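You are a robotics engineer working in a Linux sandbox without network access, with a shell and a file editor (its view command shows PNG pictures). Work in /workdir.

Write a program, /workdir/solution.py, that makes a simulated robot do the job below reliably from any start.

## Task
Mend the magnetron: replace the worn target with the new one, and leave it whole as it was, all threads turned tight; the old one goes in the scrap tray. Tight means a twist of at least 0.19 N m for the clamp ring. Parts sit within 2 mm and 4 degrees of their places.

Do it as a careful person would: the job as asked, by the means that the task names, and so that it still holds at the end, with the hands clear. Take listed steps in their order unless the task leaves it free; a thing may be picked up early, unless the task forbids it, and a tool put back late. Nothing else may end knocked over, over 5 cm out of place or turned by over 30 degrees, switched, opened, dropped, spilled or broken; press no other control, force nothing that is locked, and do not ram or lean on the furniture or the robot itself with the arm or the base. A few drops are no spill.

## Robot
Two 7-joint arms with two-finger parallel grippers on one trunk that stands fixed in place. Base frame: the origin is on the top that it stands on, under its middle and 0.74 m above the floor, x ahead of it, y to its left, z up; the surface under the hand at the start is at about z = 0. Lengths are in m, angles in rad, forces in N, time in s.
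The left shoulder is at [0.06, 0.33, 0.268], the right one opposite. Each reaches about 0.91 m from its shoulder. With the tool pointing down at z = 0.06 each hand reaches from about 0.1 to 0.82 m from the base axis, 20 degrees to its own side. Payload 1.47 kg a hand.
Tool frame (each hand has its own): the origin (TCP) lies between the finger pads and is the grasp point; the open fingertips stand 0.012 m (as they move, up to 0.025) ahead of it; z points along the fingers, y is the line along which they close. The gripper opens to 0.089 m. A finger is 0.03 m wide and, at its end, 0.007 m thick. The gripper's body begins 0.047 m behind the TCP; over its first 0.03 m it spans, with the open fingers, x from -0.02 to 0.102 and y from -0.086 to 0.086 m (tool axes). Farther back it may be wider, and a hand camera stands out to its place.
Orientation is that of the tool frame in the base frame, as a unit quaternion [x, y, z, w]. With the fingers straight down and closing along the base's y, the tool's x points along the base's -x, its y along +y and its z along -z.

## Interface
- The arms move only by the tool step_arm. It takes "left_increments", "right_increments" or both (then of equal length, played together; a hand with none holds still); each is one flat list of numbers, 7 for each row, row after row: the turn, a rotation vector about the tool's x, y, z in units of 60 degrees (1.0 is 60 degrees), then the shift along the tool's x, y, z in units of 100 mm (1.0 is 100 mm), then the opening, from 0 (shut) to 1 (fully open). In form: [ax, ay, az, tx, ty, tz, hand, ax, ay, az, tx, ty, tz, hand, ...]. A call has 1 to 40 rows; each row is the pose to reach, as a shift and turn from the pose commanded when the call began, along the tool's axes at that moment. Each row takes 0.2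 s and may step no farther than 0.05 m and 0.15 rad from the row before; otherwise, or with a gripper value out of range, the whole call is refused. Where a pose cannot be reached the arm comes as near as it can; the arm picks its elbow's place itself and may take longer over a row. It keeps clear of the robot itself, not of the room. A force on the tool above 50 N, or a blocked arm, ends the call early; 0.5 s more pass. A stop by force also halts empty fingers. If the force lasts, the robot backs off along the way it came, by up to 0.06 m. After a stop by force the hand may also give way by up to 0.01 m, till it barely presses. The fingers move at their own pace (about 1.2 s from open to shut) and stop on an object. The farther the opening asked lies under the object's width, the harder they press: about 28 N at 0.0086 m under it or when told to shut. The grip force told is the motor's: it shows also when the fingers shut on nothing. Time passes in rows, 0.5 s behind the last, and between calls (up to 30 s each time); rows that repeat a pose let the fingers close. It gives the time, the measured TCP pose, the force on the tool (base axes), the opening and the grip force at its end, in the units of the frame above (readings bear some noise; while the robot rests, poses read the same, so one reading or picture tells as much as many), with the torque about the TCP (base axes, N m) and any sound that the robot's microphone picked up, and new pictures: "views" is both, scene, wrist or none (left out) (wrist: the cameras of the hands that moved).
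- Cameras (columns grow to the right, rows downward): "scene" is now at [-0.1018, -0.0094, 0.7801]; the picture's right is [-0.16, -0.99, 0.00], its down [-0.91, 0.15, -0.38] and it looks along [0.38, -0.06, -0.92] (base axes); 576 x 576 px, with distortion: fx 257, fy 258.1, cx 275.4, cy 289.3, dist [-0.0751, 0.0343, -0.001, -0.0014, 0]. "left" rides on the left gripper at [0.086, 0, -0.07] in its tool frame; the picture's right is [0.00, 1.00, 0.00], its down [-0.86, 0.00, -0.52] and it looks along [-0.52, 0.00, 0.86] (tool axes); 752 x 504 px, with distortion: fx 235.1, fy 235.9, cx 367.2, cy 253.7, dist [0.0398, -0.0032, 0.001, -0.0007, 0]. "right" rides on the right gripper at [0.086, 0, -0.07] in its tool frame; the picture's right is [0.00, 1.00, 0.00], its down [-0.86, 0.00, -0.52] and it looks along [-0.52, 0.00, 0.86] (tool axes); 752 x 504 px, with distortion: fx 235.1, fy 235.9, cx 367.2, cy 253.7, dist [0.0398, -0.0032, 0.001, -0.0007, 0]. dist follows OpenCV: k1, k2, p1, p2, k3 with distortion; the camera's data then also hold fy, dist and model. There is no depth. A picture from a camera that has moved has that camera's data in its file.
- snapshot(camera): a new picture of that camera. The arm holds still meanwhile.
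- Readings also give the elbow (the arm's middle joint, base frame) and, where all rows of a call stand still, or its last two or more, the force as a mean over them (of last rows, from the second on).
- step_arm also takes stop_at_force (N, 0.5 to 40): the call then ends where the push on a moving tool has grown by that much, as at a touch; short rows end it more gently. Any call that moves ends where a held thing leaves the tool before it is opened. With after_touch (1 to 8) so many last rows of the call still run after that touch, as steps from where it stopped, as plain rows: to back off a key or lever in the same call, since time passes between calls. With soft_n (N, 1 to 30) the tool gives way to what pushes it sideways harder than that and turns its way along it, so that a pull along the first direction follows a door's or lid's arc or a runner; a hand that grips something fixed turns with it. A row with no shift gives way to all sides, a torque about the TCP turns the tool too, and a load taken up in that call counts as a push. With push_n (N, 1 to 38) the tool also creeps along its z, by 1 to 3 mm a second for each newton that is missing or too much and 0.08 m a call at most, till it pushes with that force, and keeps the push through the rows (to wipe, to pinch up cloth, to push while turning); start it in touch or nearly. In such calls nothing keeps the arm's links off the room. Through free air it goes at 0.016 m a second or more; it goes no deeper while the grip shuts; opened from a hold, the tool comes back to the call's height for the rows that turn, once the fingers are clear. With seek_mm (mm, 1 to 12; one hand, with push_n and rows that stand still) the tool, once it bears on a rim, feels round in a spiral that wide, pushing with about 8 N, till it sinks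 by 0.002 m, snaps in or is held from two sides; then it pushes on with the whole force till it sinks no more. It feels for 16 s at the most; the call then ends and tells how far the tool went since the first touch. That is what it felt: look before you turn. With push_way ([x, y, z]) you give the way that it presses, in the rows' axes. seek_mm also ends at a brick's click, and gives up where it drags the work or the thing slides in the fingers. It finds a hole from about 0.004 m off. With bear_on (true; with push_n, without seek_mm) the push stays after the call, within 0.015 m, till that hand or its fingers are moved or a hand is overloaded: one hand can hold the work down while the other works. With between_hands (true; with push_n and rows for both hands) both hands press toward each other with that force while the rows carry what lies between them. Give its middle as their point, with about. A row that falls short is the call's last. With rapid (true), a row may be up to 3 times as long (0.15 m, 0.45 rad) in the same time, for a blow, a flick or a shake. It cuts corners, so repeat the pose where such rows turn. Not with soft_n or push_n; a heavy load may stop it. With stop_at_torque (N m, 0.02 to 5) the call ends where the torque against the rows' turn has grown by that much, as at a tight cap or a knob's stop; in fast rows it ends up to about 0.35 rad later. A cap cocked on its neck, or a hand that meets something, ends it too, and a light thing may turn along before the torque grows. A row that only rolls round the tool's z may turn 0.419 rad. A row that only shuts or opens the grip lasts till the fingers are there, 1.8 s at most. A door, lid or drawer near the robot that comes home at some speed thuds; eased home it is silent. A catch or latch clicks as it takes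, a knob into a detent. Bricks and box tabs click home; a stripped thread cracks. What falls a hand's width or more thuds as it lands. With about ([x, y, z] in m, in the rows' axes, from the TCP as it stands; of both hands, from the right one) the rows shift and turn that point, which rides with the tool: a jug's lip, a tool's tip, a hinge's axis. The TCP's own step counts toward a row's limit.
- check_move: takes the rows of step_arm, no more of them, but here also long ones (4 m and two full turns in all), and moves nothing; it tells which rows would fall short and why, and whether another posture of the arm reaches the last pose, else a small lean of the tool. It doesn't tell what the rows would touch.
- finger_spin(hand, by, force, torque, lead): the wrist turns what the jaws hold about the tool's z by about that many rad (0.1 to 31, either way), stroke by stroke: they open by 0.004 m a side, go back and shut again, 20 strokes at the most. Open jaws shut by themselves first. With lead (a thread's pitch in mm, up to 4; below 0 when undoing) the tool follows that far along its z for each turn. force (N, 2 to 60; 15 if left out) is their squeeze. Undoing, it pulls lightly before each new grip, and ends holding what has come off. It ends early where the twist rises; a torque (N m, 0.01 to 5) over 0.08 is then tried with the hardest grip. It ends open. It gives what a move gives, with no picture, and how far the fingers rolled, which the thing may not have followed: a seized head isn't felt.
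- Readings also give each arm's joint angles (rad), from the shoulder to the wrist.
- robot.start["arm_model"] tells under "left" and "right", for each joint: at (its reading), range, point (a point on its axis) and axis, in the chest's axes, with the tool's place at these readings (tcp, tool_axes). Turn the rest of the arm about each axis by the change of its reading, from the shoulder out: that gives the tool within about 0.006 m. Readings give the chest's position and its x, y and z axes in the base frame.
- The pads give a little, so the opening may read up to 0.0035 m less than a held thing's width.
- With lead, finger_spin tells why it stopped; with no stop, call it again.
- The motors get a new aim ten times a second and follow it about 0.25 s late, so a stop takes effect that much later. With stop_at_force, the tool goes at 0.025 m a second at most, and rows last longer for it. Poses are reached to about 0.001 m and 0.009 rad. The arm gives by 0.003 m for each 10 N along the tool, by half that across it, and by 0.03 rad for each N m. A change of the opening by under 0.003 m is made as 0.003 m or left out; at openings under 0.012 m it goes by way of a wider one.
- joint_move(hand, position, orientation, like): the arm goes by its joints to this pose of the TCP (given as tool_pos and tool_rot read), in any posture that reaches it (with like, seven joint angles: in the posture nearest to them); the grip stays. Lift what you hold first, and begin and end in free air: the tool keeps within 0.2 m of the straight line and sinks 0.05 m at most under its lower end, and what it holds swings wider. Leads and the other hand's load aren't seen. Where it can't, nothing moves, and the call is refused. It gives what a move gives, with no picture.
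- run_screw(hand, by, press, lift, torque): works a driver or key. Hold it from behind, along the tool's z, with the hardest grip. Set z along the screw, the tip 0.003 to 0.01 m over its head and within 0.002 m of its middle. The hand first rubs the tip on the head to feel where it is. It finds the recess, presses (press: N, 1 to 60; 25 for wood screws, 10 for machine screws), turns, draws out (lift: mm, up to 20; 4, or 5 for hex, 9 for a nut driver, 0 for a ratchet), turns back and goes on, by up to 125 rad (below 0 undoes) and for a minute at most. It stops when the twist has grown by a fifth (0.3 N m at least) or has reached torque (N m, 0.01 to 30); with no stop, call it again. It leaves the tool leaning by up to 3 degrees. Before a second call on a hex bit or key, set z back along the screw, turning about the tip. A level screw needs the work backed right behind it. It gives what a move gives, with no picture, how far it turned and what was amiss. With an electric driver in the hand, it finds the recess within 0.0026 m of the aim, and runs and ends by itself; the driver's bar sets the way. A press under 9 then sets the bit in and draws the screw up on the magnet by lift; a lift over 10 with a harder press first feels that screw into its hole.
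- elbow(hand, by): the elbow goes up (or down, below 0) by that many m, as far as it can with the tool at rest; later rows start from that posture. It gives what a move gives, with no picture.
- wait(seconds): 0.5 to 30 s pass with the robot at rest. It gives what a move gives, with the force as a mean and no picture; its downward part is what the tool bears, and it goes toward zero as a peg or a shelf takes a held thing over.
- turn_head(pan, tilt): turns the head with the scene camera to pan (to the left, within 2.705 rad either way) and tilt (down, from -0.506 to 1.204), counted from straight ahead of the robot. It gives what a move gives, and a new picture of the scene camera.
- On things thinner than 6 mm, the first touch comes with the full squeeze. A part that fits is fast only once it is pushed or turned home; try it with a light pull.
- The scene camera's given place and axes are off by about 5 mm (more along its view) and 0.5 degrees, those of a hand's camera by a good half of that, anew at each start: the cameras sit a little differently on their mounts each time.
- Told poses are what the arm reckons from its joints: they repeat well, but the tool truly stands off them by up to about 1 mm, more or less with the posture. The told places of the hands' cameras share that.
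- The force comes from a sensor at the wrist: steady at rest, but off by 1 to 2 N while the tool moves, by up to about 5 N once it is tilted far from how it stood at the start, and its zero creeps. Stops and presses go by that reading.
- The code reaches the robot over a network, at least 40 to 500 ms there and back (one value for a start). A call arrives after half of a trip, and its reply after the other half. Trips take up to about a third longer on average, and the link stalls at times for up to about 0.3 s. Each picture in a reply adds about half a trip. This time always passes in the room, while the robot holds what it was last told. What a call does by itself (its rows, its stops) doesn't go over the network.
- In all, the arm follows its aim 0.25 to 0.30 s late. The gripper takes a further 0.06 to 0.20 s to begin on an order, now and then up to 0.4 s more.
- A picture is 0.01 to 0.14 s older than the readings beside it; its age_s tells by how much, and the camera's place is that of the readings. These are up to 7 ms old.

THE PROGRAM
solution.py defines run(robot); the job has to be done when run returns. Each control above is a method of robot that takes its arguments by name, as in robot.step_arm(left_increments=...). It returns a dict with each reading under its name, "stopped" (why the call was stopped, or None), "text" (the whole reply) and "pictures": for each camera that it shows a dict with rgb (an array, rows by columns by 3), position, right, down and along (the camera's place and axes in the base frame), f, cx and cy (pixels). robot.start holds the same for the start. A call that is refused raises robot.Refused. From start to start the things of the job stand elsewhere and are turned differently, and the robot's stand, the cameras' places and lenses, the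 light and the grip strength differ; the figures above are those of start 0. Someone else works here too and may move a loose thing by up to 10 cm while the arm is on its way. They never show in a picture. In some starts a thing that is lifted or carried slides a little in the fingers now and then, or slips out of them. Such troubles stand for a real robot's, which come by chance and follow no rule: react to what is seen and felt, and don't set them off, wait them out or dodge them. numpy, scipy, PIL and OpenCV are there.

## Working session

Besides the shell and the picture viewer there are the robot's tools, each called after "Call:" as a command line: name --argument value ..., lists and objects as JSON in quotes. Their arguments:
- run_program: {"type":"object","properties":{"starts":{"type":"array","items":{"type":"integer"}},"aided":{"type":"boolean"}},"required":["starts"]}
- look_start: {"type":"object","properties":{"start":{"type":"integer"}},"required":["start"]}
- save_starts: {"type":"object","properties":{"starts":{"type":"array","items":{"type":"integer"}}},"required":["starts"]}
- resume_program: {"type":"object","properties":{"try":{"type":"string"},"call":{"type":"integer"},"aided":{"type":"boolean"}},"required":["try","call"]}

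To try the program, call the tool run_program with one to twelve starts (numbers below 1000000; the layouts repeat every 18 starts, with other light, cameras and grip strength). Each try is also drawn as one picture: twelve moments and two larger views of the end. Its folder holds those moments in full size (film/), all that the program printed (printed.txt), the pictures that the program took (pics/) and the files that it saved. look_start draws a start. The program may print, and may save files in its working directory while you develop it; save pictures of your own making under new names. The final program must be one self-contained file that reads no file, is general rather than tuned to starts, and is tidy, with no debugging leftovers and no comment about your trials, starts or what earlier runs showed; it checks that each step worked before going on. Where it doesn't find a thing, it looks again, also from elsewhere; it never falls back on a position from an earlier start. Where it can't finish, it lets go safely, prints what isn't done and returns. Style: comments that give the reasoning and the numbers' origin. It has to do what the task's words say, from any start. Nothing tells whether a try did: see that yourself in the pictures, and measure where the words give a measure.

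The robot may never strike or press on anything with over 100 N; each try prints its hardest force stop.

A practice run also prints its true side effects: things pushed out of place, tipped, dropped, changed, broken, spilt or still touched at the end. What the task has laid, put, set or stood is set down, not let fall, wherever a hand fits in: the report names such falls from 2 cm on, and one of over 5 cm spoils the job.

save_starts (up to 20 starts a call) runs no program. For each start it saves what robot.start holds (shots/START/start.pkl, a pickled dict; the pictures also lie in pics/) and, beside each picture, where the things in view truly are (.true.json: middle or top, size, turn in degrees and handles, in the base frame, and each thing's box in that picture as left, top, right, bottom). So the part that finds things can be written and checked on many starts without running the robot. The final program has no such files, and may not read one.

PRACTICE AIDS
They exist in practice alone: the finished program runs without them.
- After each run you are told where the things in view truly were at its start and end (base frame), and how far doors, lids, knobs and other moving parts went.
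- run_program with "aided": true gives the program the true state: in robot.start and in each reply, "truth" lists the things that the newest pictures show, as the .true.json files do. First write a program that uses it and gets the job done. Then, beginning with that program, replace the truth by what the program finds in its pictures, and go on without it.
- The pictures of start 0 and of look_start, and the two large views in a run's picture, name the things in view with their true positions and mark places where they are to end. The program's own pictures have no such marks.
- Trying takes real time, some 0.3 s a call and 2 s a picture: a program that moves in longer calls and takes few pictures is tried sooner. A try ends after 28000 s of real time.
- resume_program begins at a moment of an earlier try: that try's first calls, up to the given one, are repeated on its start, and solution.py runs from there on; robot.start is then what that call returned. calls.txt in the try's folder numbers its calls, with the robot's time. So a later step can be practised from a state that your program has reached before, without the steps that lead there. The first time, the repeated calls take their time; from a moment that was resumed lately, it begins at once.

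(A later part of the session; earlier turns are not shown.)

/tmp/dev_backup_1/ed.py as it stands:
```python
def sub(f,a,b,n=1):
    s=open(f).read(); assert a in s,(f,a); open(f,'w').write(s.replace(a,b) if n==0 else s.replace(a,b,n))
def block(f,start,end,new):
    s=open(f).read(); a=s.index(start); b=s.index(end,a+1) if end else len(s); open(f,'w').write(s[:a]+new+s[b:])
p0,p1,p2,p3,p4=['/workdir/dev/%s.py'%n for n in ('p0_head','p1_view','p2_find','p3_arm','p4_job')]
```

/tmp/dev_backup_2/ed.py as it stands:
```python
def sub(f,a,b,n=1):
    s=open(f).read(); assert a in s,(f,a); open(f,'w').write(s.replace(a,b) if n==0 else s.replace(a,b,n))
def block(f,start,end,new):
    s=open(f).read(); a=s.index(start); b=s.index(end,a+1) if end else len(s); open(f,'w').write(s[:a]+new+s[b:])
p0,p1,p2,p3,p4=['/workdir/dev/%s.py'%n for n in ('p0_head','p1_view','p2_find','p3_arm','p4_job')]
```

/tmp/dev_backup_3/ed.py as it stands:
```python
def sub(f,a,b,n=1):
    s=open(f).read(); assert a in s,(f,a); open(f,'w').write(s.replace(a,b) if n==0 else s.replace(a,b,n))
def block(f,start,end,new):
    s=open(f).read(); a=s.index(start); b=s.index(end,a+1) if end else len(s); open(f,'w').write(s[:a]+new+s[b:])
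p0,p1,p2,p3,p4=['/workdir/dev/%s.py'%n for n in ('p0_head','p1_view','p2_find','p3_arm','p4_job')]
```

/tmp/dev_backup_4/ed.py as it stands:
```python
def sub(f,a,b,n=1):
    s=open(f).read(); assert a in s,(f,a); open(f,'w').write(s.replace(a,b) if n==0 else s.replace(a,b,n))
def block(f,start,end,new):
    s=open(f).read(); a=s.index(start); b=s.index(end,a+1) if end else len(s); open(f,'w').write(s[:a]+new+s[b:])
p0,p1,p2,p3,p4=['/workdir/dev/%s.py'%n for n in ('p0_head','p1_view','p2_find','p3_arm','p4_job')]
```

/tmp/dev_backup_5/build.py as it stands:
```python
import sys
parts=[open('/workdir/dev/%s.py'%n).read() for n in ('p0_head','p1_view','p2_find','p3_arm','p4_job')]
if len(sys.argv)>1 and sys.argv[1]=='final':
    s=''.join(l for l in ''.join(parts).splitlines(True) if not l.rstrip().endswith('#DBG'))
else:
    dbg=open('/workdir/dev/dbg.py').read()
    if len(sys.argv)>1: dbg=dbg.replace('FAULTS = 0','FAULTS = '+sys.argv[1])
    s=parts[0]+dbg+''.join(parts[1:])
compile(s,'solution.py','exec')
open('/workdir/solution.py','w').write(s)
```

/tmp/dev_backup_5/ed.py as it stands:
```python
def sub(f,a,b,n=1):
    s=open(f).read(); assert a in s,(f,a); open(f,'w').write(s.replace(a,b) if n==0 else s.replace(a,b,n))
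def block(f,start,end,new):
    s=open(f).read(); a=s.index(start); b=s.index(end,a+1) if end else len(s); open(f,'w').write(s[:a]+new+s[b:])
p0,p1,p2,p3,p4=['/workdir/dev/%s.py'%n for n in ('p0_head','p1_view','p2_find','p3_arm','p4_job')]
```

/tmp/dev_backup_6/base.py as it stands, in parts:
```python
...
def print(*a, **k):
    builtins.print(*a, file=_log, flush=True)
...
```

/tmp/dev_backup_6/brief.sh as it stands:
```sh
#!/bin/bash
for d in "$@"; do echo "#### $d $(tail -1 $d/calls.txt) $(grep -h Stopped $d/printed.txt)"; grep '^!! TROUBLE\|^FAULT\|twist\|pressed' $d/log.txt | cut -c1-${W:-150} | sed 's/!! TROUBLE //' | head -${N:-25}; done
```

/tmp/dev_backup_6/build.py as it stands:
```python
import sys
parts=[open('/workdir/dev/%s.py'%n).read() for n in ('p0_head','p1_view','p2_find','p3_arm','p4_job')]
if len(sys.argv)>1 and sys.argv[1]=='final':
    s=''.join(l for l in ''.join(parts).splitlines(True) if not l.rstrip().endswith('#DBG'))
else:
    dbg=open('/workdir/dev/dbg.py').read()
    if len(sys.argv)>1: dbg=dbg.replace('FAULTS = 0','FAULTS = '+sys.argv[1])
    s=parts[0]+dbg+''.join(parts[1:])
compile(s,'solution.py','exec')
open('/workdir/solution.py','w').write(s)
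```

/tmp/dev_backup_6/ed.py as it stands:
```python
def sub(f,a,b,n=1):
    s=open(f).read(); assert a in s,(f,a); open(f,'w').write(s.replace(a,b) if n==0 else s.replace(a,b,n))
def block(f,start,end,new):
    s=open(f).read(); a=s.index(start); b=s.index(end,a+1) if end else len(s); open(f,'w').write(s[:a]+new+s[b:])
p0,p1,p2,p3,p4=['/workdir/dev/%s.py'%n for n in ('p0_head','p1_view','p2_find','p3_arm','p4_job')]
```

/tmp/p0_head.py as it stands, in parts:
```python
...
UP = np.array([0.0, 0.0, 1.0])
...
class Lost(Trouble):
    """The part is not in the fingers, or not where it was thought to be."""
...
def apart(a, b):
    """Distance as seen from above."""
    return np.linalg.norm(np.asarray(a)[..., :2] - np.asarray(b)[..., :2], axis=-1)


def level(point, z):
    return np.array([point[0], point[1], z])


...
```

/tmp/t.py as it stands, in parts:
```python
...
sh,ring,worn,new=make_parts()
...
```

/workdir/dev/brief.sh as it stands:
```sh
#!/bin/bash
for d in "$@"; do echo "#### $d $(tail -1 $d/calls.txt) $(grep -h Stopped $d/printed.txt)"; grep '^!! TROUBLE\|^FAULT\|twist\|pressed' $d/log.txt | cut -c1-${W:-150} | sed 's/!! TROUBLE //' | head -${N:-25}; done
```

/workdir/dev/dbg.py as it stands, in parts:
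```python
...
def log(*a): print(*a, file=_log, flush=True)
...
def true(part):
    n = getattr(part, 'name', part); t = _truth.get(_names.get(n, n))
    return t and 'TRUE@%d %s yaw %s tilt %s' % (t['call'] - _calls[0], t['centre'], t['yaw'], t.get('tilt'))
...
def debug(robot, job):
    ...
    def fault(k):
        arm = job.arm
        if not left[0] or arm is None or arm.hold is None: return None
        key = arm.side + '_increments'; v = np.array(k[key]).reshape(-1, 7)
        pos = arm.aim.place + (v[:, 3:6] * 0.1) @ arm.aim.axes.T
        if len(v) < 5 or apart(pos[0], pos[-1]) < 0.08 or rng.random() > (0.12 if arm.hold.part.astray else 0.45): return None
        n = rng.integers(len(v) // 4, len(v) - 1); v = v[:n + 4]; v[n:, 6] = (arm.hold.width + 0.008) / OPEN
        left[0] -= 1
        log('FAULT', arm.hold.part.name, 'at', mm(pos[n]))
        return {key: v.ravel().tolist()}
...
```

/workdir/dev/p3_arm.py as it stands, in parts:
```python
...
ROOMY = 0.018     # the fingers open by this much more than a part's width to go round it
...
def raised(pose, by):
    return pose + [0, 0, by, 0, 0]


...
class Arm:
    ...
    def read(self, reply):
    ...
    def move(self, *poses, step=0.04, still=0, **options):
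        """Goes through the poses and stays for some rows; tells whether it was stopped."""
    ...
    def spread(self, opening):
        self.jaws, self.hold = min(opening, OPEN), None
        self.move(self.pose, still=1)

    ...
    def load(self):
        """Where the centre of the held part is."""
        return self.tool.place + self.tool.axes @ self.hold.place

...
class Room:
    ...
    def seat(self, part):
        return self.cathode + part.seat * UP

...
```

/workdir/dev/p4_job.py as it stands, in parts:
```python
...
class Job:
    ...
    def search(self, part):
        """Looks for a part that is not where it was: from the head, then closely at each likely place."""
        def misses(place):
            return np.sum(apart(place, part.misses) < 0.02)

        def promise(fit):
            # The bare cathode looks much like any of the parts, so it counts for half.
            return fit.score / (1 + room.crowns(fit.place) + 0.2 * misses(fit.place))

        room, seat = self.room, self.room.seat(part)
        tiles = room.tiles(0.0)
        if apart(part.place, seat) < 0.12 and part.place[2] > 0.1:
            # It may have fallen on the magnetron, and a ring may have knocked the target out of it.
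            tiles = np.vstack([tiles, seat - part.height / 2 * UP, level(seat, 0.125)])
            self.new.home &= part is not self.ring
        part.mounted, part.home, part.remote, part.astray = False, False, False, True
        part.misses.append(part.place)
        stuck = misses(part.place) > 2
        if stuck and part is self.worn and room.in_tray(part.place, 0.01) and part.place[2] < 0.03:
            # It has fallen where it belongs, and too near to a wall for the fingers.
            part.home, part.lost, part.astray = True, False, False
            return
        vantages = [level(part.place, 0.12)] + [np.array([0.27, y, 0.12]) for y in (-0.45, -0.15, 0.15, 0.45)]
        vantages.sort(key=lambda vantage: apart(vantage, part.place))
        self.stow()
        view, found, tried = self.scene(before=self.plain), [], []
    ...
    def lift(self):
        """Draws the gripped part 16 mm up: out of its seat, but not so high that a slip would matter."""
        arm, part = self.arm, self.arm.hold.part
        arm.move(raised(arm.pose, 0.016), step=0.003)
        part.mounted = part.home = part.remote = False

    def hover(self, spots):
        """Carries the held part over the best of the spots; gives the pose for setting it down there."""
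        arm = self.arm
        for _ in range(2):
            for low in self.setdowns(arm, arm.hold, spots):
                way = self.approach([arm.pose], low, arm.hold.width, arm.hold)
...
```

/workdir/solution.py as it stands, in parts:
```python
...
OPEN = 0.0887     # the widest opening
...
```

```bash
cd /workdir && sed -n 132,149p runs/042_start7104/log.txt | cut -c1-400; grep -n 'didn.t get\|58\.\|force' runs/042_start7104/log.txt | grep -v stop_at_force | cut -c1-420 | head
```

```text
      #116 t=223.2 l [ 150.  -199.6  137.8] e [ 0.2  0.4 -2.7] yaw -20 tilt [0.2 0.2] F [0.  0.1 0. ] Tz 0.0 op 0.0595 0.1  J [ 1.    0.35  0.44  1.9  -0.18  0.94  1.18] E [119. 196. 527.]
      #117 t=225.0 l [ 150.3 -200.4  139.7] e [ 0.5 -0.4 -0.8] yaw -20 tilt [-0.2  0. ] F [2.4 0.2 0. ] Tz -0.01 op 0.0488 25.5  J [ 1.    0.35  0.44  1.89 -0.18  0.94  1.18] E [119. 196. 527.]
      #118 t=228.4 l [ 149.8 -199.4  139.9] e [ 0.   0.6 -2.2] yaw 80 tilt [0. 0.] F [ 1.1  2.2 -0.2] Tz -0.02 op 0.0488 26.5  J [ 1.22  0.32  0.2   1.9  -0.08  0.93  2.85] E [ 99. 194. 530.] HELD clamp ring [-0.6  0.3 15.9] tilt 0
      #119 t=229.6 l [ 149.8 -199.4  139.9] e [  0.    0.6 -10.2] yaw 80 tilt [0. 0.] F [0.3 1.8 0. ] Tz 0.0 op 0.0488 25.7 {'stop_at_force': 4} J [ 1.22  0.32  0.2   1.9  -0.08  0.93  2.85] E [ 99. 194. 530.] HELD clamp ring [-0.6  0.3 15.9] tilt 0 stopped in row 3 (left hand): the force on the tool changed by as much as was asked; the commanded pose now lies on the row's line, as far along as th
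      #120 t=231.0 l [ 149.7 -200.4  139.9] e [-0.1 -0.4 -2.4] yaw 80 tilt [0. 0.] F [-0.1  0.2 -0.1] Tz 0.0 op 0.06 0.0  J [ 1.22  0.32  0.2   1.89 -0.08  0.93  2.85] E [ 99. 193. 529.]
      #121 t=234.4 l [ 149.5 -200.8  138.8] e [-0.3 -0.8 -2.1] yaw -20 tilt [-0.2  0. ] F [ 0.1  0.2 -0.2] Tz 0.01 op 0.06 0.0  J [ 1.    0.35  0.44  1.89 -0.18  0.94  1.18] E [120. 195. 527.]
      #122 t=236.1 l [ 150.2 -200.1  141.3] e [ 0.4 -0.1  0.4] yaw -20 tilt [-0.1 -0.1] F [ 0.8 -2.9  1.3] Tz 0.02 op 0.048 26.5  J [ 1.    0.35  0.44  1.89 -0.18  0.94  1.18] E [119. 197. 528.]
      #123 t=239.5 l [ 149.9 -199.6  141.3] e [ 0.1  0.4 -1.2] yaw 80 tilt [ 0.1 -0.1] F [-0.3 -0.4  0.3] Tz -0.05 op 0.048 26.6  J [ 1.22  0.32  0.2   1.9  -0.08  0.93  2.86] E [ 99. 195. 530.] HELD clamp ring [-0.4  0.1 17.3] tilt 0
      #124 t=240.7 l [ 149.9 -199.7  141.3] e [ 0.1  0.3 -9.2] yaw 80 tilt [ 0.1 -0.1] F [-0.1  0.  -0.3] Tz 0.02 op 0.048 26.4 {'stop_at_force': 4} J [ 1.22  0.32  0.2   1.9  -0.08  0.93  2.86] E [ 99. 195. 530.] HELD clamp ring [-0.3  0.1 17.3] tilt 0 stopped in row 3 (left hand): the force on the tool changed by as much as was asked; the commanded pose now lies on the row's line, as far along a
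      #125 t=242.1 l [ 149.8 -199.6  141.2] e [ 0.   0.4 -1.5] yaw 80 tilt [ 0.1 -0.1] F [0.1 0.  0. ] Tz 0.01 op 0.0595 0.1  J [ 1.22  0.32  0.2   1.9  -0.08  0.93  2.86] E [ 99. 195. 530.]
      #126 t=245.5 l [ 150.1 -200.1  140.2] e [ 0.3 -0.1 -1. ] yaw -20 tilt [ 0.1 -0.2] F [-0.1  0.1  0.2] Tz 0.01 op 0.0595 0.1  J [ 1.    0.35  0.45  1.9  -0.18  0.94  1.18] E [119. 197. 528.]
      #127 t=247.2 l [ 149.9 -200.1  140. ] e [ 0.1 -0.1 -1.2] yaw -20 tilt [-0.1 -0.1] F [-0.4  0.6  0.2] Tz 0.01 op 0.0488 26.3  J [ 1.    0.35  0.45  1.89 -0.18  0.94  1.18] E [119. 197. 527.]
      #128 t=250.6 l [ 149.9 -200.1  142.1] e [ 0.1 -0.1 -0.7] yaw 80 tilt [0.1 0.1] F [ 0.2 -0.4 -0.3] Tz 0.01 op 0.0488 26.6  J [ 1.22  0.32  0.21  1.89 -0.08  0.94  2.86] E [ 99. 194. 530.] HELD clamp ring [ 0.1  0.1 16.1] tilt 0
      #129 t=253.0 l [ 149.4 -199.5  150.3] e [-0.4  0.5 -0.5] yaw 80 tilt [0.1 0.1] F [ 0.2 -0.1 -0.7] Tz -0.01 op 0.0488 27.1 {'stop_at_force': 4} J [ 1.21  0.31  0.21  1.89 -0.08  0.96  2.86] E [ 98. 197. 532.] HELD clamp ring [-0.4  0.7 16.3] tilt 0
ring free after 2.7777777777777777
      check 8 [ 0.34   0.06   0.017 -0.524  0.   ] every row is in reach
      #131 t=254.5 l [ 170.3 -170.8  169.3] e [-169.7 -230.8   82.6] yaw 68 tilt [-0.1 -0.1] F [-0.2 -0.2  0.1] Tz -0.01 op 0.02 1.9  J [ 1.14  0.21  0.22  1.97 -0.05  0.97  2.58] E [ 95. 225. 544.] HELD clamp ring [-34.6  -7.7  45.4] tilt 0 stopped in row 5 (left hand): the held thing left the tool; the commanded pose is now the measured one
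!! TROUBLE Lost('the clamp ring slipped out of the fingers') TRUE@0 [0.15, -0.2, 0.124] yaw -77.0 tilt 0
3:      #2 t=1.8 r [ 340.3 -537.1  420.2] e [ 0.3 -0.3  0.2] yaw 180 tilt [ 0.1 -0. ] F [ 0.1 -0.2  0. ] Tz 0.0 op 0.0888 0.0  J [-0.91 -0.4   0.2   1.87  0.08  1.66  2.42] E [  28. -271.  558.]
45:      #37 t=52.4 l [ 150.2 -200.   158.8] e [0.1 0.2 0.7] yaw 30 tilt [-0.1 -0.1] F [-0.2  0.3  2.4] Tz 0.01 op 0.0413 0.1  J [ 1.17  0.3   0.26  1.88 -0.09  0.98  1.99] E [101. 200. 533.]
162:   guesses [([163.2, -208.9, 120.2], 0.83, 1), ([158.5, -204.4, 134.0], 0.82, 1), ([76.5, 803.1, 23.9], 0.43, 0), ([76.5, 804.7, 23.9], 0.41, 0), ([212.1, -253.4, 23.9], 0.38, 0), ([209.8, -253.7, 23.9], 0.37, 0)] TRUE@0 [0.15, -0.2, 0.124] yaw -77.0 tilt 0
262:      #221 t=436.2 l [358.  328.9 420. ] e [-1.9 -1.1  0. ] yaw 0 tilt [0. 0.] F [0.1 0.4 0. ] Tz 0.0 op 0.0888 0.2  J [-0.65 -0.62  0.4   1.98  0.23  1.74 -0.28] E [-31. 234. 535.]
277:      #233 t=458.3 l [ 72.  789.6  52.3] e [ 3.2 -1.2 -0.4] yaw 72 tilt [ 0.1 -0.2] F [ 4.8 -2.5  2.2] Tz 0.22 op 0.0192 26.9  J [-1.28  0.27 -0.27  2.28  0.13  0.61 -0.39] E [ 84. 456. 537.]
280:      #236 t=461.3 l [ 70.7 779.9  59.2] e [-329.3  479.9  -53.5] yaw 71 tilt [-0.7  0.2] F [-1.  -1.   1.9] Tz 0.09 op 0.016 26.8  J [-1.25  0.22 -0.28  2.32  0.09  0.61 -0.36] E [ 82. 443. 542.] HELD clamp ring [-903.8  386.1  -69.1] tilt 0 stops so far: 1, the hardest at 58 N stopped in row 3 (left hand): the force on the tool passed its limit at 58 N (the readings are from after the stop); the commanded pose 
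281:!! TROUBLE Trouble("the left arm didn't get to its place") 
302:      #254 t=491.9 l [ 70.9 779.9 200.2] e [-0.2 -0.1  0.2] yaw 60 tilt [ 0.2 -0.3] F [-0.1  0.5  0.7] Tz 0.0 op 0.0888 0.1  J [-1.17 -0.03 -0.38  2.16 -0.01  1.02 -0.49] E [ 58. 374. 562.] stops so far: 1, the hardest at 58 N
349:      #296 t=558.0 l [ 64.  825.1 104. ] e [-0.5 -0.2  0.1] yaw 60 tilt [ 0.1 -0.1] F [-0.3 -0.4 -0.3] Tz 0.01 op 0.0888 0.0  J [-1.22  0.26 -0.36  2.11  0.13  0.79 -0.61] E [ 86. 453. 538.] stops so far: 1, the hardest at 58 N
350:      #297 t=558.8 l [ 64.3 824.9 104.1] e [-0.2 -0.4  0.2] yaw 60 tilt [0. 0.] F [-0.3  0.2  0. ] Tz 0.0 op 0.0888 0.0 {'views': 'wrist'} J [-1.22  0.26 -0.36  2.11  0.13  0.79 -0.61] E [ 86. 453. 538.] stops so far: 1, the hardest at 58 N
```

View /workdir/runs/042_start7104/pics/179_left.png

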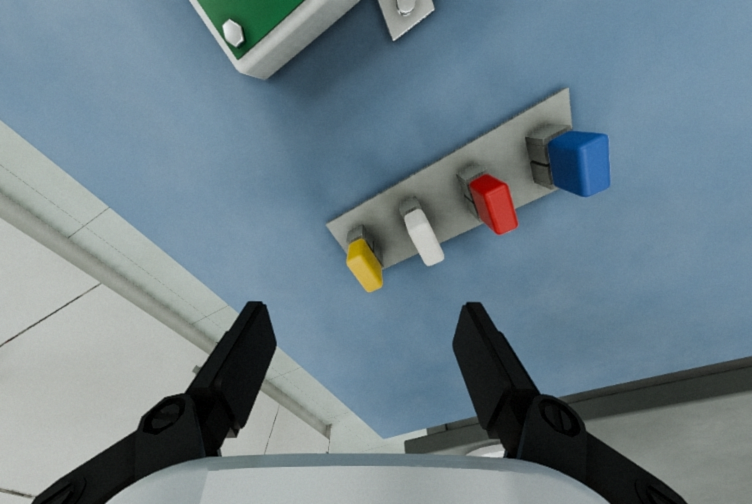

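```bash
cd /workdir && python3 - <<'E'
import json,glob,numpy as np
for s in range(18):
    th={}
    for f in glob.glob(f'shots/{s}/pics/*.true.json')+glob.glob(f'shots/{s}/*.true.json'):
        d=json.load(open(f))
        for t in (d if isinstance(d,list) else d.get('things',d.get('truth',[]))): th[t['name']]=t
    def c(n):
        t=th.get(n); 
        return np.array(t.get('centre') or t.get('middle') or t.get('top')) if t else None
    sh=c('ground shield'); out=[]
    for n in ('new target','scrap tray'):
        p=c(n); out.append((n,None if p is None else p[:2].round(2).tolist(),None if p is None or sh is None else round(float(np.linalg.norm((p-sh)[:2])),2)))
    print(s,None if sh is None else sh[:2],out)
E
```

```text
0 [ 0.15 -0.1 ] [('new target', [0.27, -0.22], 0.17), ('scrap tray', [0.19, 0.14], 0.24)]
1 [0.15 0.2 ] [('new target', [0.13, 0.04], 0.16), ('scrap tray', [0.19, 0.44], 0.24)]
2 [ 0.15 -0.2 ] [('new target', [0.22, -0.36], 0.18), ('scrap tray', [0.19, 0.04], 0.24)]
3 [0.15 0.2 ] [('new target', [0.21, 0.01], 0.2), ('scrap tray', [0.19, 0.44], 0.24)]
4 [0.15 0.2 ] [('new target', [0.14, -0.04], 0.24), ('scrap tray', [0.19, 0.44], 0.24)]
5 [0.15 0.2 ] [('new target', [0.21, -0.03], 0.24), ('scrap tray', None, None)]
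6 [0.15 0.2 ] [('new target', [0.2, -0.06], 0.26), ('scrap tray', [0.19, 0.44], 0.24)]
7 [0.15 0.2 ] [('new target', [0.2, 0.04], 0.17), ('scrap tray', [0.19, 0.44], 0.24)]
8 [ 0.15 -0.2 ] [('new target', [0.24, -0.43], 0.25), ('scrap tray', None, None)]
9 [0.15 0.2 ] [('new target', [0.18, 0.05], 0.15), ('scrap tray', [0.19, 0.44], 0.24)]
10 [0.15 0.  ] [('new target', [0.1, -0.22], 0.22), ('scrap tray', [0.19, 0.24], 0.24)]
11 [0.15 0.2 ] [('new target', [0.16, -0.05], 0.25), ('scrap tray', [0.19, 0.44], 0.24)]
12 [ 0.15 -0.2 ] [('new target', [0.27, -0.36], 0.2), ('scrap tray', [0.19, 0.04], 0.24)]
13 [0.15 0.2 ] [('new target', [0.16, 0.03], 0.17), ('scrap tray', [0.19, 0.44], 0.24)]
14 [0.15 0.2 ] [('new target', [0.16, -0.04], 0.24), ('scrap tray', None, None)]
15 [0.15 0.2 ] [('new target', [0.23, 0.0], 0.21), ('scrap tray', [0.19, 0.44], 0.24)]
16 [ 0.15 -0.1 ] [('new target', [0.24, -0.34], 0.26), ('scrap tray', None, None)]
17 [0.15 0.2 ] [('new target', [0.14, -0.03], 0.23), ('scrap tray', [0.19, 0.44], 0.24)]
```

```bash
cd /workdir && sed -n 268,284p runs/042_start7104/log.txt | cut -c1-360
```

```text
      check 8 [0.4   0.3   0.044 0.    0.   ] every row is in reach
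      #227 t=443.7 l [ 74.5 799.5 113.1] e [-0.3 -0.2  0.4] yaw 71 tilt [-0.2  0. ] F [ 0.   0.  -0.1] Tz 0.01 op 0.0365 0.1  J [-1.2   0.17 -0.34  2.2   0.07  0.78 -0.34] E [ 79. 427. 549.]
      #228 t=444.5 l [ 74.4 799.5 113.1] e [-0.4 -0.2  0.4] yaw 71 tilt [-0.2  0. ] F [0.1 0.3 0.1] Tz 0.01 op 0.0365 0.0 {'views': 'wrist'} J [-1.2   0.17 -0.34  2.21  0.07  0.78 -0.35] E [ 79. 427. 549.]
   sight clamp ring 0.41 [ 73.2 796.2  21.4] tilt 91 to -15 TRUE@0 [0.15, -0.2, 0.124] yaw -77.0 tilt 0
      #229 t=449.5 l [ 73.8 797.6  80.8] e [0.2 0.4 0.5] yaw 71 tilt [-0.2  0. ] F [-0.2  0.4  0.4] Tz 0.01 op 0.0365 0.1 {'stop_at_force': 6} J [-1.21  0.23 -0.33  2.24  0.11  0.69 -0.37] E [ 85. 444. 542.]
      #230 t=450.3 l [ 73.4 797.1  80.8] e [-0.2 -0.1  0.5] yaw 71 tilt [-0.2  0. ] F [-0.2  0.3  0.1] Tz 0.01 op 0.0365 0.0 {'views': 'wrist'} J [-1.21  0.23 -0.33  2.24  0.11  0.69 -0.37] E [ 84. 443. 542.]
   sight clamp ring 0.33 [ 67.9 788.7  20.2] tilt 89 to -1 TRUE@0 [0.15, -0.2, 0.124] yaw -77.0 tilt 0
      #231 t=454.5 l [ 68.8 790.6  80.2] e [ 0.  -0.2 -0.1] yaw 71 tilt [0.3 0.1] F [0.1 0.3 0.1] Tz 0.01 op 0.0365 0.0 {'stop_at_force': 6} J [-1.22  0.21 -0.34  2.26  0.12  0.68 -0.39] E [ 82. 439. 544.]
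      #232 t=456.5 l [ 69.1 790.7  52. ] e [ 0.3 -0.1 -0.7] yaw 71 tilt [ 0.3 -0.1] F [0.1 0.3 0.5] Tz 0.01 op 0.0365 0.1 {'stop_at_force': 5} J [-1.28  0.27 -0.27  2.28  0.13  0.61 -0.4 ] E [ 83. 456. 537.]
      #233 t=458.3 l [ 72.  789.6  52.3] e [ 3.2 -1.2 -0.4] yaw 72 tilt [ 0.1 -0.2] F [ 4.8 -2.5  2.2] Tz 0.22 op 0.0192 26.9  J [-1.28  0.27 -0.27  2.28  0.13  0.61 -0.39] E [ 84. 456. 537.]
      #234 t=460.1 l [ 72.2 789.5  52.4] e [  3.4  -1.3 -16.3] yaw 72 tilt [-0.1 -0.3] F [  6.1  16.9 -33.9] Tz 0.44 op 0.0189 27.9  J [-1.27  0.27 -0.27  2.27  0.12  0.61 -0.38] E [ 84. 455. 537.] HELD clamp ring [-917.6  379.5  -66.1] tilt 0
      check 5 [0.4   0.3   0.043 0.    0.   ] every row is in reach
      #236 t=461.3 l [ 70.7 779.9  59.2] e [-329.3  479.9  -53.5] yaw 71 tilt [-0.7  0.2] F [-1.  -1.   1.9] Tz 0.09 op 0.016 26.8  J [-1.25  0.22 -0.28  2.32  0.09  0.61 -0.36] E [ 82. 443. 542.] HELD clamp ring [-903.8  386.1  -69.1] tilt 0 stops so far: 1, the hardest at 58 N stopped in row 3 (left hand): the force on the tool passed its limit at 58 N (th
!! TROUBLE Trouble("the left arm didn't get to its place") 
      #237 t=462.9 l [ 71.1 779.9 115.6] e [  0.4   0.  -13.6] yaw 71 tilt [-0.   0.3] F [0.2 0.2 0. ] Tz 0.0 op 0.0 20.2  J [-1.24  0.1  -0.31  2.28  0.04  0.76 -0.34] E [ 70. 409. 555.] HELD clamp ring [-901.   393.   -12.8] tilt 0 stops so far: 1, the hardest at 58 N stopped in row 5 (left hand): the held thing left the tool; the commanded pose is now the
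!! TROUBLE Lost('the clamp ring slipped out of the fingers') TRUE@0 [0.15, -0.2, 0.124] yaw -77.0 tilt 0
      #238 t=463.9 l [ 71.1 779.9 115.6] e [0. 0. 0.] yaw 71 tilt [-0.   0.3] F [0.  0.1 0. ] Tz 0.0 op 0.012 0.0  J [-1.24  0.1  -0.31  2.28  0.04  0.76 -0.34] E [ 70. 409. 555.] stops so far: 1, the hardest at 58 N
```

```bash
cd /workdir && cat > /tmp/ed1.py <<'E'
exec(open('/workdir/dev/ed.py').read())
sub(p4,'''        room, seat = self.room, self.room.seat(part)
        tiles = room.tiles(0.0)
        if apart(part.place, seat) < 0.12 and part.place[2] > 0.1:
            # It may have fallen on the magnetron, and a ring may have knocked the target out of it.
            tiles = np.vstack([tiles, seat - part.height / 2 * UP, level(seat, 0.125)])
            self.new.home &= part is not self.ring
        part.mounted, part.home, part.remote, part.astray = False, False, False, True
        part.misses.append(part.place)
''','''        room, seat, tiles = self.room, self.room.seat(part), self.room.tiles(0.0)
        part.mounted, part.home, part.remote, part.astray = False, False, False, True
        part.misses.append(part.place)
        # The bench ends 0.6 m to either side of the magnetron; what lies beyond is other people's.
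        tiles = tiles[apart(tiles, seat) < 0.58]
        over = [apart(place, seat) < 0.12 and place[2] > 0.1 for place in part.misses]
        if any(over):
            # It may have fallen on the magnetron, and a ring may have knocked the target out of it.
            tiles = np.vstack([tiles, seat - part.height / 2 * UP, level(seat, 0.125)])
            self.new.home &= not (over[-1] and part is self.ring)
''')
sub(p4,'''        """Draws the gripped part 16 mm up: out of its seat, but not so high that a slip would matter."""
        arm, part = self.arm, self.arm.hold.part
        arm.move(raised(arm.pose, 0.016), step=0.003)
        part.mounted''','''        """Draws the gripped part 16 mm up: out of its seat, but not so high that a slip would matter.

        A loose part weighs about 1 N, so what holds against 10 N off the magnetron is something else.
        """
        arm, part = self.arm, self.arm.hold.part
        limit = {} if part.mounted else {"stop_at_force": 10 + np.clip(arm.force[2], 0, 20)}
        if arm.move(raised(arm.pose, 0.016), step=0.003, **limit) and limit:
            arm.spread(arm.hold.width + ROOMY)
            raise Lost(part, "doesn't come up")
        part.mounted''')
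E
python3 /tmp/ed1.py && python3 - <<'E'
import glob,re,numpy as np
# forces just after a grip and after the following 16 mm lift
rows=[]
for d in sorted(glob.glob('/workdir/runs/04[12]_*')+glob.glob('/workdir/runs/03[0-8]_*')):
    try: L=[l for l in open(d+'/log.txt') if l.startswith('      #') and ' F [' in l]
    except: continue
    for a,b in zip(L,L[1:]):
        g=lambda l:(np.array(re.search(r'[lr] \[([^\]]*)\]',l).group(1).split(),float),np.array(re.search(r' F \[([^\]]*)\]',l).group(1).split(),float),float(re.search(r' op \S+ (\S+)',l).group(1)))
        (pa,fa,ga),(pb,fb,gb)=g(a),g(b)
        if ga>15 and 13<pb[2]-pa[2]<19 and np.abs(pb-pa)[:2].max()<6 and pa[2]<110: rows.append((fa[2],fb[2],d[-13:]))
print(len(rows)); rows.sort(); print(rows[-12:]); rows.sort(key=lambda r:r[1]); print(rows[:8])
E
```

```text
348
[(np.float64(1.7), np.float64(0.6), 's/030_start49'), (np.float64(1.7), np.float64(0.9), '042_start7019'), (np.float64(1.8), np.float64(-1.8), '034_start2003'), (np.float64(1.9), np.float64(0.7), '042_start7103'), (np.float64(1.9), np.float64(0.8), '042_start7010'), (np.float64(2.0), np.float64(-2.1), '042_start7003'), (np.float64(2.1), np.float64(0.8), '042_start7019'), (np.float64(2.4), np.float64(-1.0), '041_start7004'), (np.float64(2.5), np.float64(-1.3), '034_start2014'), (np.float64(2.5), np.float64(0.3), '041_start7014'), (np.float64(2.8), np.float64(0.1), '041_start7014'), (np.float64(3.0), np.float64(-0.5), '042_start7010')]
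[(np.float64(-2.4), np.float64(-3.3), '042_start7106'), (np.float64(-0.4), np.float64(-3.1), '041_start7012'), (np.float64(-0.9), np.float64(-2.9), '034_start2012'), (np.float64(-0.2), np.float64(-2.6), '038_start5032'), (np.float64(0.3), np.float64(-2.6), '033_start1004'), (np.float64(0.4), np.float64(-2.6), '041_start7012'), (np.float64(-0.4), np.float64(-2.5), '041_start7012'), (np.float64(-0.3), np.float64(-2.5), '038_start5034')]
```

```bash
cd /workdir && cat > /tmp/ed2.py <<'E'
exec(open('/workdir/dev/ed.py').read())
sub(p4,'''        A loose part weighs about 1 N, so what holds against 10 N off the magnetron is something else.
''','''        A loose part comes up with 3 N at the most, so what holds against 12 N is something else.
''')
sub(p4,'''{"stop_at_force": 10 + np.clip(arm.force[2], 0, 20)}''','''{"stop_at_force": 12}''')
E
python3 /tmp/ed2.py && python3 dev/build.py final && python3 dev/lint.py; python3 dev/build.py && grep -n '^FAULTS' solution.py
```

```text
undefined []
unused []
self? []
long []
141:FAULTS = 0
```

Call:
run_program --starts '[7104,7106,7108]'

```text
start 7104: the program ran to its end; ended at 684 s after 362 calls; force stops 0; side effects: none; picture: runs/043_start7104/film.png
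truly, at the start (base frame, m): new target middle [0.273, -0.355, 0.023], turned -93.0 degrees; clamp ring middle [0.15, -0.2, 0.121], turned -90.0 degrees; ground shield middle [0.15, -0.2, 0.11], turned -90.0 degrees; worn target middle [0.15, -0.2, 0.123], turned -90.0 degrees; scrap top [0.19, 0.04, 0.004], turned -90.0 degrees; target rest middle [0.27, -0.355, 0.009], turned -93.0 degrees; leaflet middle [0.467, -0.257, 0.133], turned -100.0 degrees; scrap tray middle [0.19, 0.04, 0.011], turned -90.0 degrees
truly, at the end (base frame, m): new target middle [0.15, -0.2, 0.123], turned 1.0 degrees; clamp ring middle [0.15, -0.2, 0.121], turned -123.0 degrees; ground shield middle [0.15, -0.2, 0.11], turned -94.0 degrees; worn target middle [0.186, 0.036, 0.009], turned -45.0 degrees; scrap top [0.19, 0.04, 0.004], turned -90.0 degrees; swab tub middle [0.548, 0.338, 0.069], turned -93.0 degrees
Trouble: the new target is out of reach.
The clamp ring takes a twist of 0.29 N m.
The shield is home, within 0.1 mm of its old height.

start 7106: the program ran to its end; ended at 726 s after 349 calls; force stops 0; side effects: none; picture: runs/043_start7106/film.png
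truly, at the start (base frame, m): new target middle [0.158, -0.039, 0.023], turned -62.0 degrees; clamp ring middle [0.15, 0.2, 0.121], turned -90.0 degrees; ground shield middle [0.15, 0.2, 0.11], turned -90.0 degrees; worn target middle [0.15, 0.2, 0.123], turned -90.0 degrees; scrap top [0.19, 0.44, 0.004], turned -90.0 degrees; leaflet middle [0.466, 0.253, 0.133], turned -100.0 degrees; vacuum fitting middle [0.552, 0.644, 0.02], turned -93.0 degrees; scrap tray middle [0.19, 0.44, 0.011], turned -90.0 degrees; target rest middle [0.155, -0.041, 0.009], turned -62.0 degrees; swab tub middle [0.548, 0.738, 0.069], turned -93.0 degrees
truly, at the end (base frame, m): new target middle [0.15, 0.2, 0.123], turned -136.0 degrees; clamp ring middle [0.15, 0.2, 0.121], turned -119.0 degrees; ground shield middle [0.15, 0.2, 0.11], turned -93.0 degrees; worn target middle [0.198, 0.467, 0.009], turned -30.0 degrees; scrap top [0.189, 0.443, 0.004], turned -90.0 degrees
The clamp ring takes a twist of 0.30 N m.
The shield is home, within 0.1 mm of its old height.

start 7108: the program ran to its end; ended at 673 s after 329 calls; force stops 0; side effects: none; picture: runs/043_start7108/film.png
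truly, at the start (base frame, m): new target middle [0.242, -0.345, 0.023], turned -112.0 degrees; clamp ring middle [0.15, -0.1, 0.121], turned -90.0 degrees; ground shield middle [0.15, -0.1, 0.11], turned -90.0 degrees; worn target middle [0.15, -0.1, 0.123], turned -90.0 degrees; scrap top [0.19, 0.14, 0.004], turned -90.0 degrees; leaflet middle [0.487, -0.231, 0.133], turned -94.0 degrees; target rest middle [0.239, -0.344, 0.009], turned -112.0 degrees
truly, at the end (base frame, m): new target middle [0.15, -0.1, 0.123], turned -36.0 degrees; clamp ring middle [0.15, -0.1, 0.121], turned -120.0 degrees; ground shield middle [0.15, -0.1, 0.11], turned -75.0 degrees; worn target middle [0.191, 0.14, 0.009], turned -45.0 degrees; scrap top [0.19, 0.14, 0.004], turned -90.0 degrees; swab tub middle [0.548, 0.438, 0.069], turned -93.0 degrees
The clamp ring takes a twist of 0.29 N m.
The shield is home, within 0.0 mm of its old height.
```

```bash
cd /workdir && python3 - <<'E'
exec(open('/workdir/dev/ed.py').read())
f='/workdir/dev/dbg.py'
s=open(f).read()
if 'EARLY' not in s:
    sub(f,"FAULTS = 0\n","FAULTS = 0\nEARLY = 0\n_dropped = set()\n")
    sub(f,"""        if len(v) < 5 or apart(pos[0], pos[-1]) < 0.08 or rng.random()""","""        if EARLY:
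            name = arm.hold.part.name
            if len(v) < 5 or apart(pos[0], pos[-1]) < 0.08 or name in _dropped or apart(arm.pose, job.room.cathode) > 0.01: return None
            _dropped.add(name); left[0] -= 1
            v = np.zeros((5, 7)); v[:, 6] = (arm.hold.width + 0.008) / OPEN
            log('FAULT', name, 'at its seat')
            return {key: v.ravel().tolist()}
        if len(v) < 5 or apart(pos[0], pos[-1]) < 0.08 or rng.random()""")
E
python3 dev/build.py 3 && sed -i 's/^EARLY = 0/EARLY = 1/' solution.py && grep -n '^FAULTS\|^EARLY' solution.py
```

```text
141:FAULTS = 3
142:EARLY = 1
```

Call:
run_program --starts '[7104,7101,7102,7103,7105,7107]' --aided true

```text
start 7104: the program ran to its end; ended at 1145 s after 625 calls; force stops 0; side effects: none; picture: runs/044_start7104/film.png
truly, at the start (base frame, m): new target middle [0.273, -0.355, 0.023], turned -93.0 degrees; clamp ring middle [0.15, -0.2, 0.121], turned -90.0 degrees; ground shield middle [0.15, -0.2, 0.11], turned -90.0 degrees; worn target middle [0.15, -0.2, 0.123], turned -90.0 degrees; scrap top [0.19, 0.04, 0.004], turned -90.0 degrees; target rest middle [0.27, -0.355, 0.009], turned -93.0 degrees; leaflet middle [0.467, -0.257, 0.133], turned -100.0 degrees; scrap tray middle [0.19, 0.04, 0.011], turned -90.0 degrees
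truly, at the end (base frame, m): new target middle [0.15, -0.2, 0.123], turned -26.0 degrees; clamp ring middle [0.15, -0.2, 0.121], turned -36.0 degrees; ground shield middle [0.15, -0.2, 0.11], turned -93.0 degrees; worn target middle [0.185, 0.04, 0.009], turned -109.0 degrees; scrap top [0.19, 0.04, 0.004], turned -90.0 degrees; swab tub middle [0.548, 0.338, 0.069], turned -93.0 degrees
Trouble: the shield slipped out of the fingers.
Trouble: the clamp ring slipped out of the fingers.
Trouble: the worn target slipped out of the fingers.
Trouble: the worn target slipped out of the fingers.
Trouble: the worn target slipped out of the fingers.
Trouble: the new target is out of reach.
Trouble: the new target slipped out of the fingers.
The clamp ring takes a twist of 0.30 N m.
The shield is home, within 0.2 mm of its old height.

start 7101: the program ran to its end; ended at 1859 s after 986 calls; force stops 0; side effects: none; picture: runs/044_start7101/film.png
truly, at the start (base frame, m): new target middle [0.184, 0.054, 0.023], turned -75.0 degrees; clamp ring middle [0.15, 0.2, 0.121], turned -90.0 degrees; ground shield middle [0.15, 0.2, 0.11], turned -90.0 degrees; worn target middle [0.15, 0.2, 0.123], turned -90.0 degrees; scrap top [0.19, 0.44, 0.004], turned -90.0 degrees; leaflet middle [0.406, 0.26, 0.133], turned -101.0 degrees; scrap tray middle [0.19, 0.44, 0.011], turned -90.0 degrees; target rest middle [0.181, 0.053, 0.009], turned -75.0 degrees; vacuum fitting middle [0.552, 0.644, 0.02], turned -93.0 degrees
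truly, at the end (base frame, m): new target middle [0.15, 0.2, 0.123], turned 111.0 degrees; clamp ring middle [0.15, 0.2, 0.121], turned -37.0 degrees; ground shield middle [0.15, 0.2, 0.11], turned -87.0 degrees; worn target middle [0.198, 0.457, 0.009], turned -17.0 degrees; scrap top [0.19, 0.44, 0.004], turned -90.0 degrees
Trouble: the shield slipped out of the fingers.
Trouble: the clamp ring slipped out of the fingers.
Trouble: the worn target slipped out of the fingers.
Trouble: the worn target has been moved.
Trouble: the new target slipped out of the fingers.
Trouble: the new target slipped out of the fingers.
Trouble: the new target can't be got at.
Trouble: the new target slipped out of the fingers.
Trouble: the new target can't be got at.
Trouble: the new target has been moved.
Trouble: the new target is not where it was.
Trouble: the clamp ring slipped out of the fingers.
The clamp ring takes a twist of 0.30 N m.
The shield is home, within 0.1 mm of its old height.

start 7102: the program ran to its end; ended at 1001 s after 514 calls; force stops 0; side effects: none; picture: runs/044_start7102/film.png
truly, at the start (base frame, m): new target middle [0.097, -0.216, 0.023], turned -122.0 degrees; clamp ring middle [0.15, 0.0, 0.121], turned -90.0 degrees; ground shield middle [0.15, 0.0, 0.11], turned -90.0 degrees; worn target middle [0.15, 0.0, 0.123], turned -90.0 degrees; scrap top [0.19, 0.24, 0.004], turned -90.0 degrees; leaflet middle [0.492, -0.119, 0.133], turned -91.0 degrees; scrap tray middle [0.19, 0.24, 0.011], turned -90.0 degrees
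truly, at the end (base frame, m): new target middle [0.15, 0.0, 0.123], turned -117.0 degrees; clamp ring middle [0.15, 0.0, 0.121], turned -16.0 degrees; ground shield middle [0.15, 0.0, 0.11], turned -90.0 degrees; worn target middle [0.199, 0.214, 0.009], turned -109.0 degrees; scrap top [0.19, 0.239, 0.004], turned -90.0 degrees
Trouble: the shield slipped out of the fingers.
Trouble: the clamp ring slipped out of the fingers.
Trouble: the worn target slipped out of the fingers.
Trouble: the new target is out of reach.
The clamp ring takes a twist of 0.31 N m.
The shield is home, within 0.2 mm of its old height.

start 7103: the program ran to its end; ended at 934 s after 489 calls; force stops 0; side effects: none; picture: runs/044_start7103/film.png
truly, at the start (base frame, m): new target middle [0.155, -0.049, 0.023], turned -65.0 degrees; clamp ring middle [0.15, 0.2, 0.121], turned -90.0 degrees; ground shield middle [0.15, 0.2, 0.11], turned -90.0 degrees; worn target middle [0.15, 0.2, 0.123], turned -90.0 degrees; scrap top [0.19, 0.44, 0.004], turned -90.0 degrees; leaflet middle [0.419, 0.253, 0.133], turned -96.0 degrees; swab tub middle [0.548, 0.738, 0.069], turned -93.0 degrees; vacuum fitting middle [0.552, 0.644, 0.02], turned -93.0 degrees; scrap tray middle [0.19, 0.44, 0.011], turned -90.0 degrees; target rest middle [0.153, -0.05, 0.009], turned -65.0 degrees
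truly, at the end (base frame, m): new target middle [0.15, 0.2, 0.123], turned -144.0 degrees; clamp ring middle [0.15, 0.2, 0.121], turned -12.0 degrees; ground shield middle [0.15, 0.2, 0.11], turned -88.0 degrees; worn target middle [0.197, 0.46, 0.009], turned -74.0 degrees; scrap top [0.19, 0.44, 0.004], turned -90.0 degrees
Trouble: the shield slipped out of the fingers.
Trouble: the clamp ring slipped out of the fingers.
Trouble: the worn target slipped out of the fingers.
The clamp ring takes a twist of 0.30 N m.
The shield is home, within 0.2 mm of its old height.

start 7105: the program ran to its end; ended at 1149 s after 527 calls; force stops 0; side effects: none; picture: runs/044_start7105/film.png
truly, at the start (base frame, m): new target middle [0.16, 0.031, 0.023], turned -62.0 degrees; clamp ring middle [0.15, 0.2, 0.121], turned -90.0 degrees; ground shield middle [0.15, 0.2, 0.11], turned -90.0 degrees; worn target middle [0.15, 0.2, 0.123], turned -90.0 degrees; scrap top [0.19, 0.44, 0.004], turned -90.0 degrees; leaflet middle [0.463, 0.3, 0.133], turned -95.0 degrees; scrap tray middle [0.19, 0.44, 0.011], turned -90.0 degrees
truly, at the end (base frame, m): new target middle [0.15, 0.2, 0.123], turned -133.0 degrees; clamp ring middle [0.15, 0.2, 0.121], turned -23.0 degrees; ground shield middle [0.15, 0.2, 0.11], turned -65.0 degrees; worn target middle [0.201, 0.459, 0.009], turned -3.0 degrees; scrap top [0.19, 0.44, 0.004], turned -90.0 degrees
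Trouble: the shield slipped out of the fingers.
Trouble: the clamp ring slipped out of the fingers.
Trouble: the worn target slipped out of the fingers.
The clamp ring takes a twist of 0.29 N m.
Trouble: the shield is not where it was.
The shield is home, within 0.1 mm of its old height.

start 7107: the program ran to its end; ended at 992 s after 529 calls; force stops 0; side effects: none; picture: runs/044_start7107/film.png
truly, at the start (base frame, m): new target middle [0.227, 0.002, 0.023], turned -95.0 degrees; clamp ring middle [0.15, 0.2, 0.121], turned -90.0 degrees; ground shield middle [0.15, 0.2, 0.11], turned -90.0 degrees; worn target middle [0.15, 0.2, 0.123], turned -90.0 degrees; leaflet middle [0.418, 0.315, 0.133], turned -106.0 degrees; vacuum fitting middle [0.552, 0.644, 0.02], turned -93.0 degrees; target rest middle [0.224, 0.002, 0.009], turned -95.0 degrees; swab tub middle [0.548, 0.738, 0.069], turned -93.0 degrees; scrap tray middle [0.19, 0.44, 0.011], turned -90.0 degrees
truly, at the end (base frame, m): new target middle [0.15, 0.2, 0.123], turned -170.0 degrees; clamp ring middle [0.15, 0.2, 0.121], turned -11.0 degrees; ground shield middle [0.15, 0.2, 0.11], turned -91.0 degrees; worn target middle [0.2, 0.461, 0.009], turned 14.0 degrees; scrap top [0.19, 0.44, 0.004], turned -90.0 degrees
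Trouble: the shield slipped out of the fingers.
Trouble: the clamp ring slipped out of the fingers.
Trouble: the worn target slipped out of the fingers.
Trouble: the worn target is not where it was.
The clamp ring takes a twist of 0.30 N m.
The shield is home, within 0.2 mm of its old height.
```

```bash
cd /workdir && N=30 dev/brief.sh runs/044_start7101 runs/044_start7104 runs/044_start7105; python3 dev/build.py final && python3 dev/lint.py && cp solution.py dev/final_e.py && grep -c 'DBG\|log(\|dump(\|FAULT\|open(' solution.py; wc -l solution.py
```

```text
#### runs/044_start7101 986 1858.7 s joint_move 
FAULT shield at its seat
Lost('the shield slipped out of the fingers') TRUE@0 [0.15, 0.2, 0.11] yaw -89.0 tilt 0
FAULT clamp ring at its seat
Lost('the clamp ring slipped out of the fingers') TRUE@0 [0.15, 0.2, 0.124] yaw -70.0 tilt 0
FAULT worn target at its seat
Lost('the worn target slipped out of the fingers') TRUE@0 [0.15, 0.2, 0.123] yaw -93.0 tilt 0
Trouble('the worn target has been moved') 
Lost('the new target slipped out of the fingers') TRUE@0 [0.168, 0.142, 0.027] yaw -85.0 tilt 77
Lost('the new target slipped out of the fingers') TRUE@0 [0.158, 0.103, 0.005] yaw -105.0 tilt 0
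Lost("the new target can't be got at") TRUE@0 [0.158, 0.103, 0.005] yaw -105.0 tilt 0
Lost('the new target slipped out of the fingers') TRUE@0 [0.146, 0.1, 0.005] yaw -99.0 tilt 0
Lost("the new target can't be got at") TRUE@0 [0.146, 0.1, 0.005] yaw -99.0 tilt 0
Trouble('the new target has been moved') 
Lost('the new target is not where it was') TRUE@0 [0.146, 0.1, 0.005] yaw -99.0 tilt 0
Lost('the clamp ring slipped out of the fingers') TRUE@0 [0.368, -0.128, 0.009] yaw 15.0 tilt 0
   twist 0.3 TRUE@0 [0.15, 0.2, 0.121] yaw -37.0 tilt 0
   pressed [ 0.2 -2.3 15.4] 1
#### runs/044_start7104 625 1145.2 s joint_move 
FAULT shield at its seat
Lost('the shield slipped out of the fingers') TRUE@0 [0.15, -0.2, 0.11] yaw -91.0 tilt 0
FAULT clamp ring at its seat
Lost('the clamp ring slipped out of the fingers') TRUE@0 [0.15, -0.2, 0.124] yaw -80.0 tilt 0
FAULT worn target at its seat
Lost('the worn target slipped out of the fingers') TRUE@0 [0.15, -0.2, 0.123] yaw -90.0 tilt 0
Lost('the worn target slipped out of the fingers') TRUE@0 [0.165, -0.066, 0.005] yaw -42.0 tilt 180
Lost('the worn target slipped out of the fingers') TRUE@0 [0.308, 0.051, 0.005] yaw -123.0 tilt 180
Trouble('the new target is out of reach') 
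Lost('the new target slipped out of the fingers') TRUE@0 [0.286, -0.264, 0.005] yaw -87.0 tilt 0
   twist 0.3 TRUE@0 [0.15, -0.2, 0.121] yaw -36.0 tilt 0
   pressed [-0.2  2.3 13.8] 1
#### runs/044_start7105 527 1149.1 s joint_move 
FAULT shield at its seat
Lost('the shield slipped out of the fingers') TRUE@0 [0.15, 0.2, 0.11] yaw -89.0 tilt 0
FAULT clamp ring at its seat
Lost('the clamp ring slipped out of the fingers') TRUE@0 [0.15, 0.2, 0.124] yaw -68.0 tilt 0
FAULT worn target at its seat
Lost('the worn target slipped out of the fingers') TRUE@0 [0.15, 0.2, 0.123] yaw -93.0 tilt 0
   twist 0.29000000000000004 TRUE@0 [0.15, 0.2, 0.121] yaw -23.0 tilt 0
Lost('the shield is not where it was') TRUE@0 [0.316, -0.043, 0.025] yaw -4.0 tilt 0
   pressed [ 0.2 -3.9 15.3] 1
undefined []
unused []
self? []
long []
0
1636 solution.py
```

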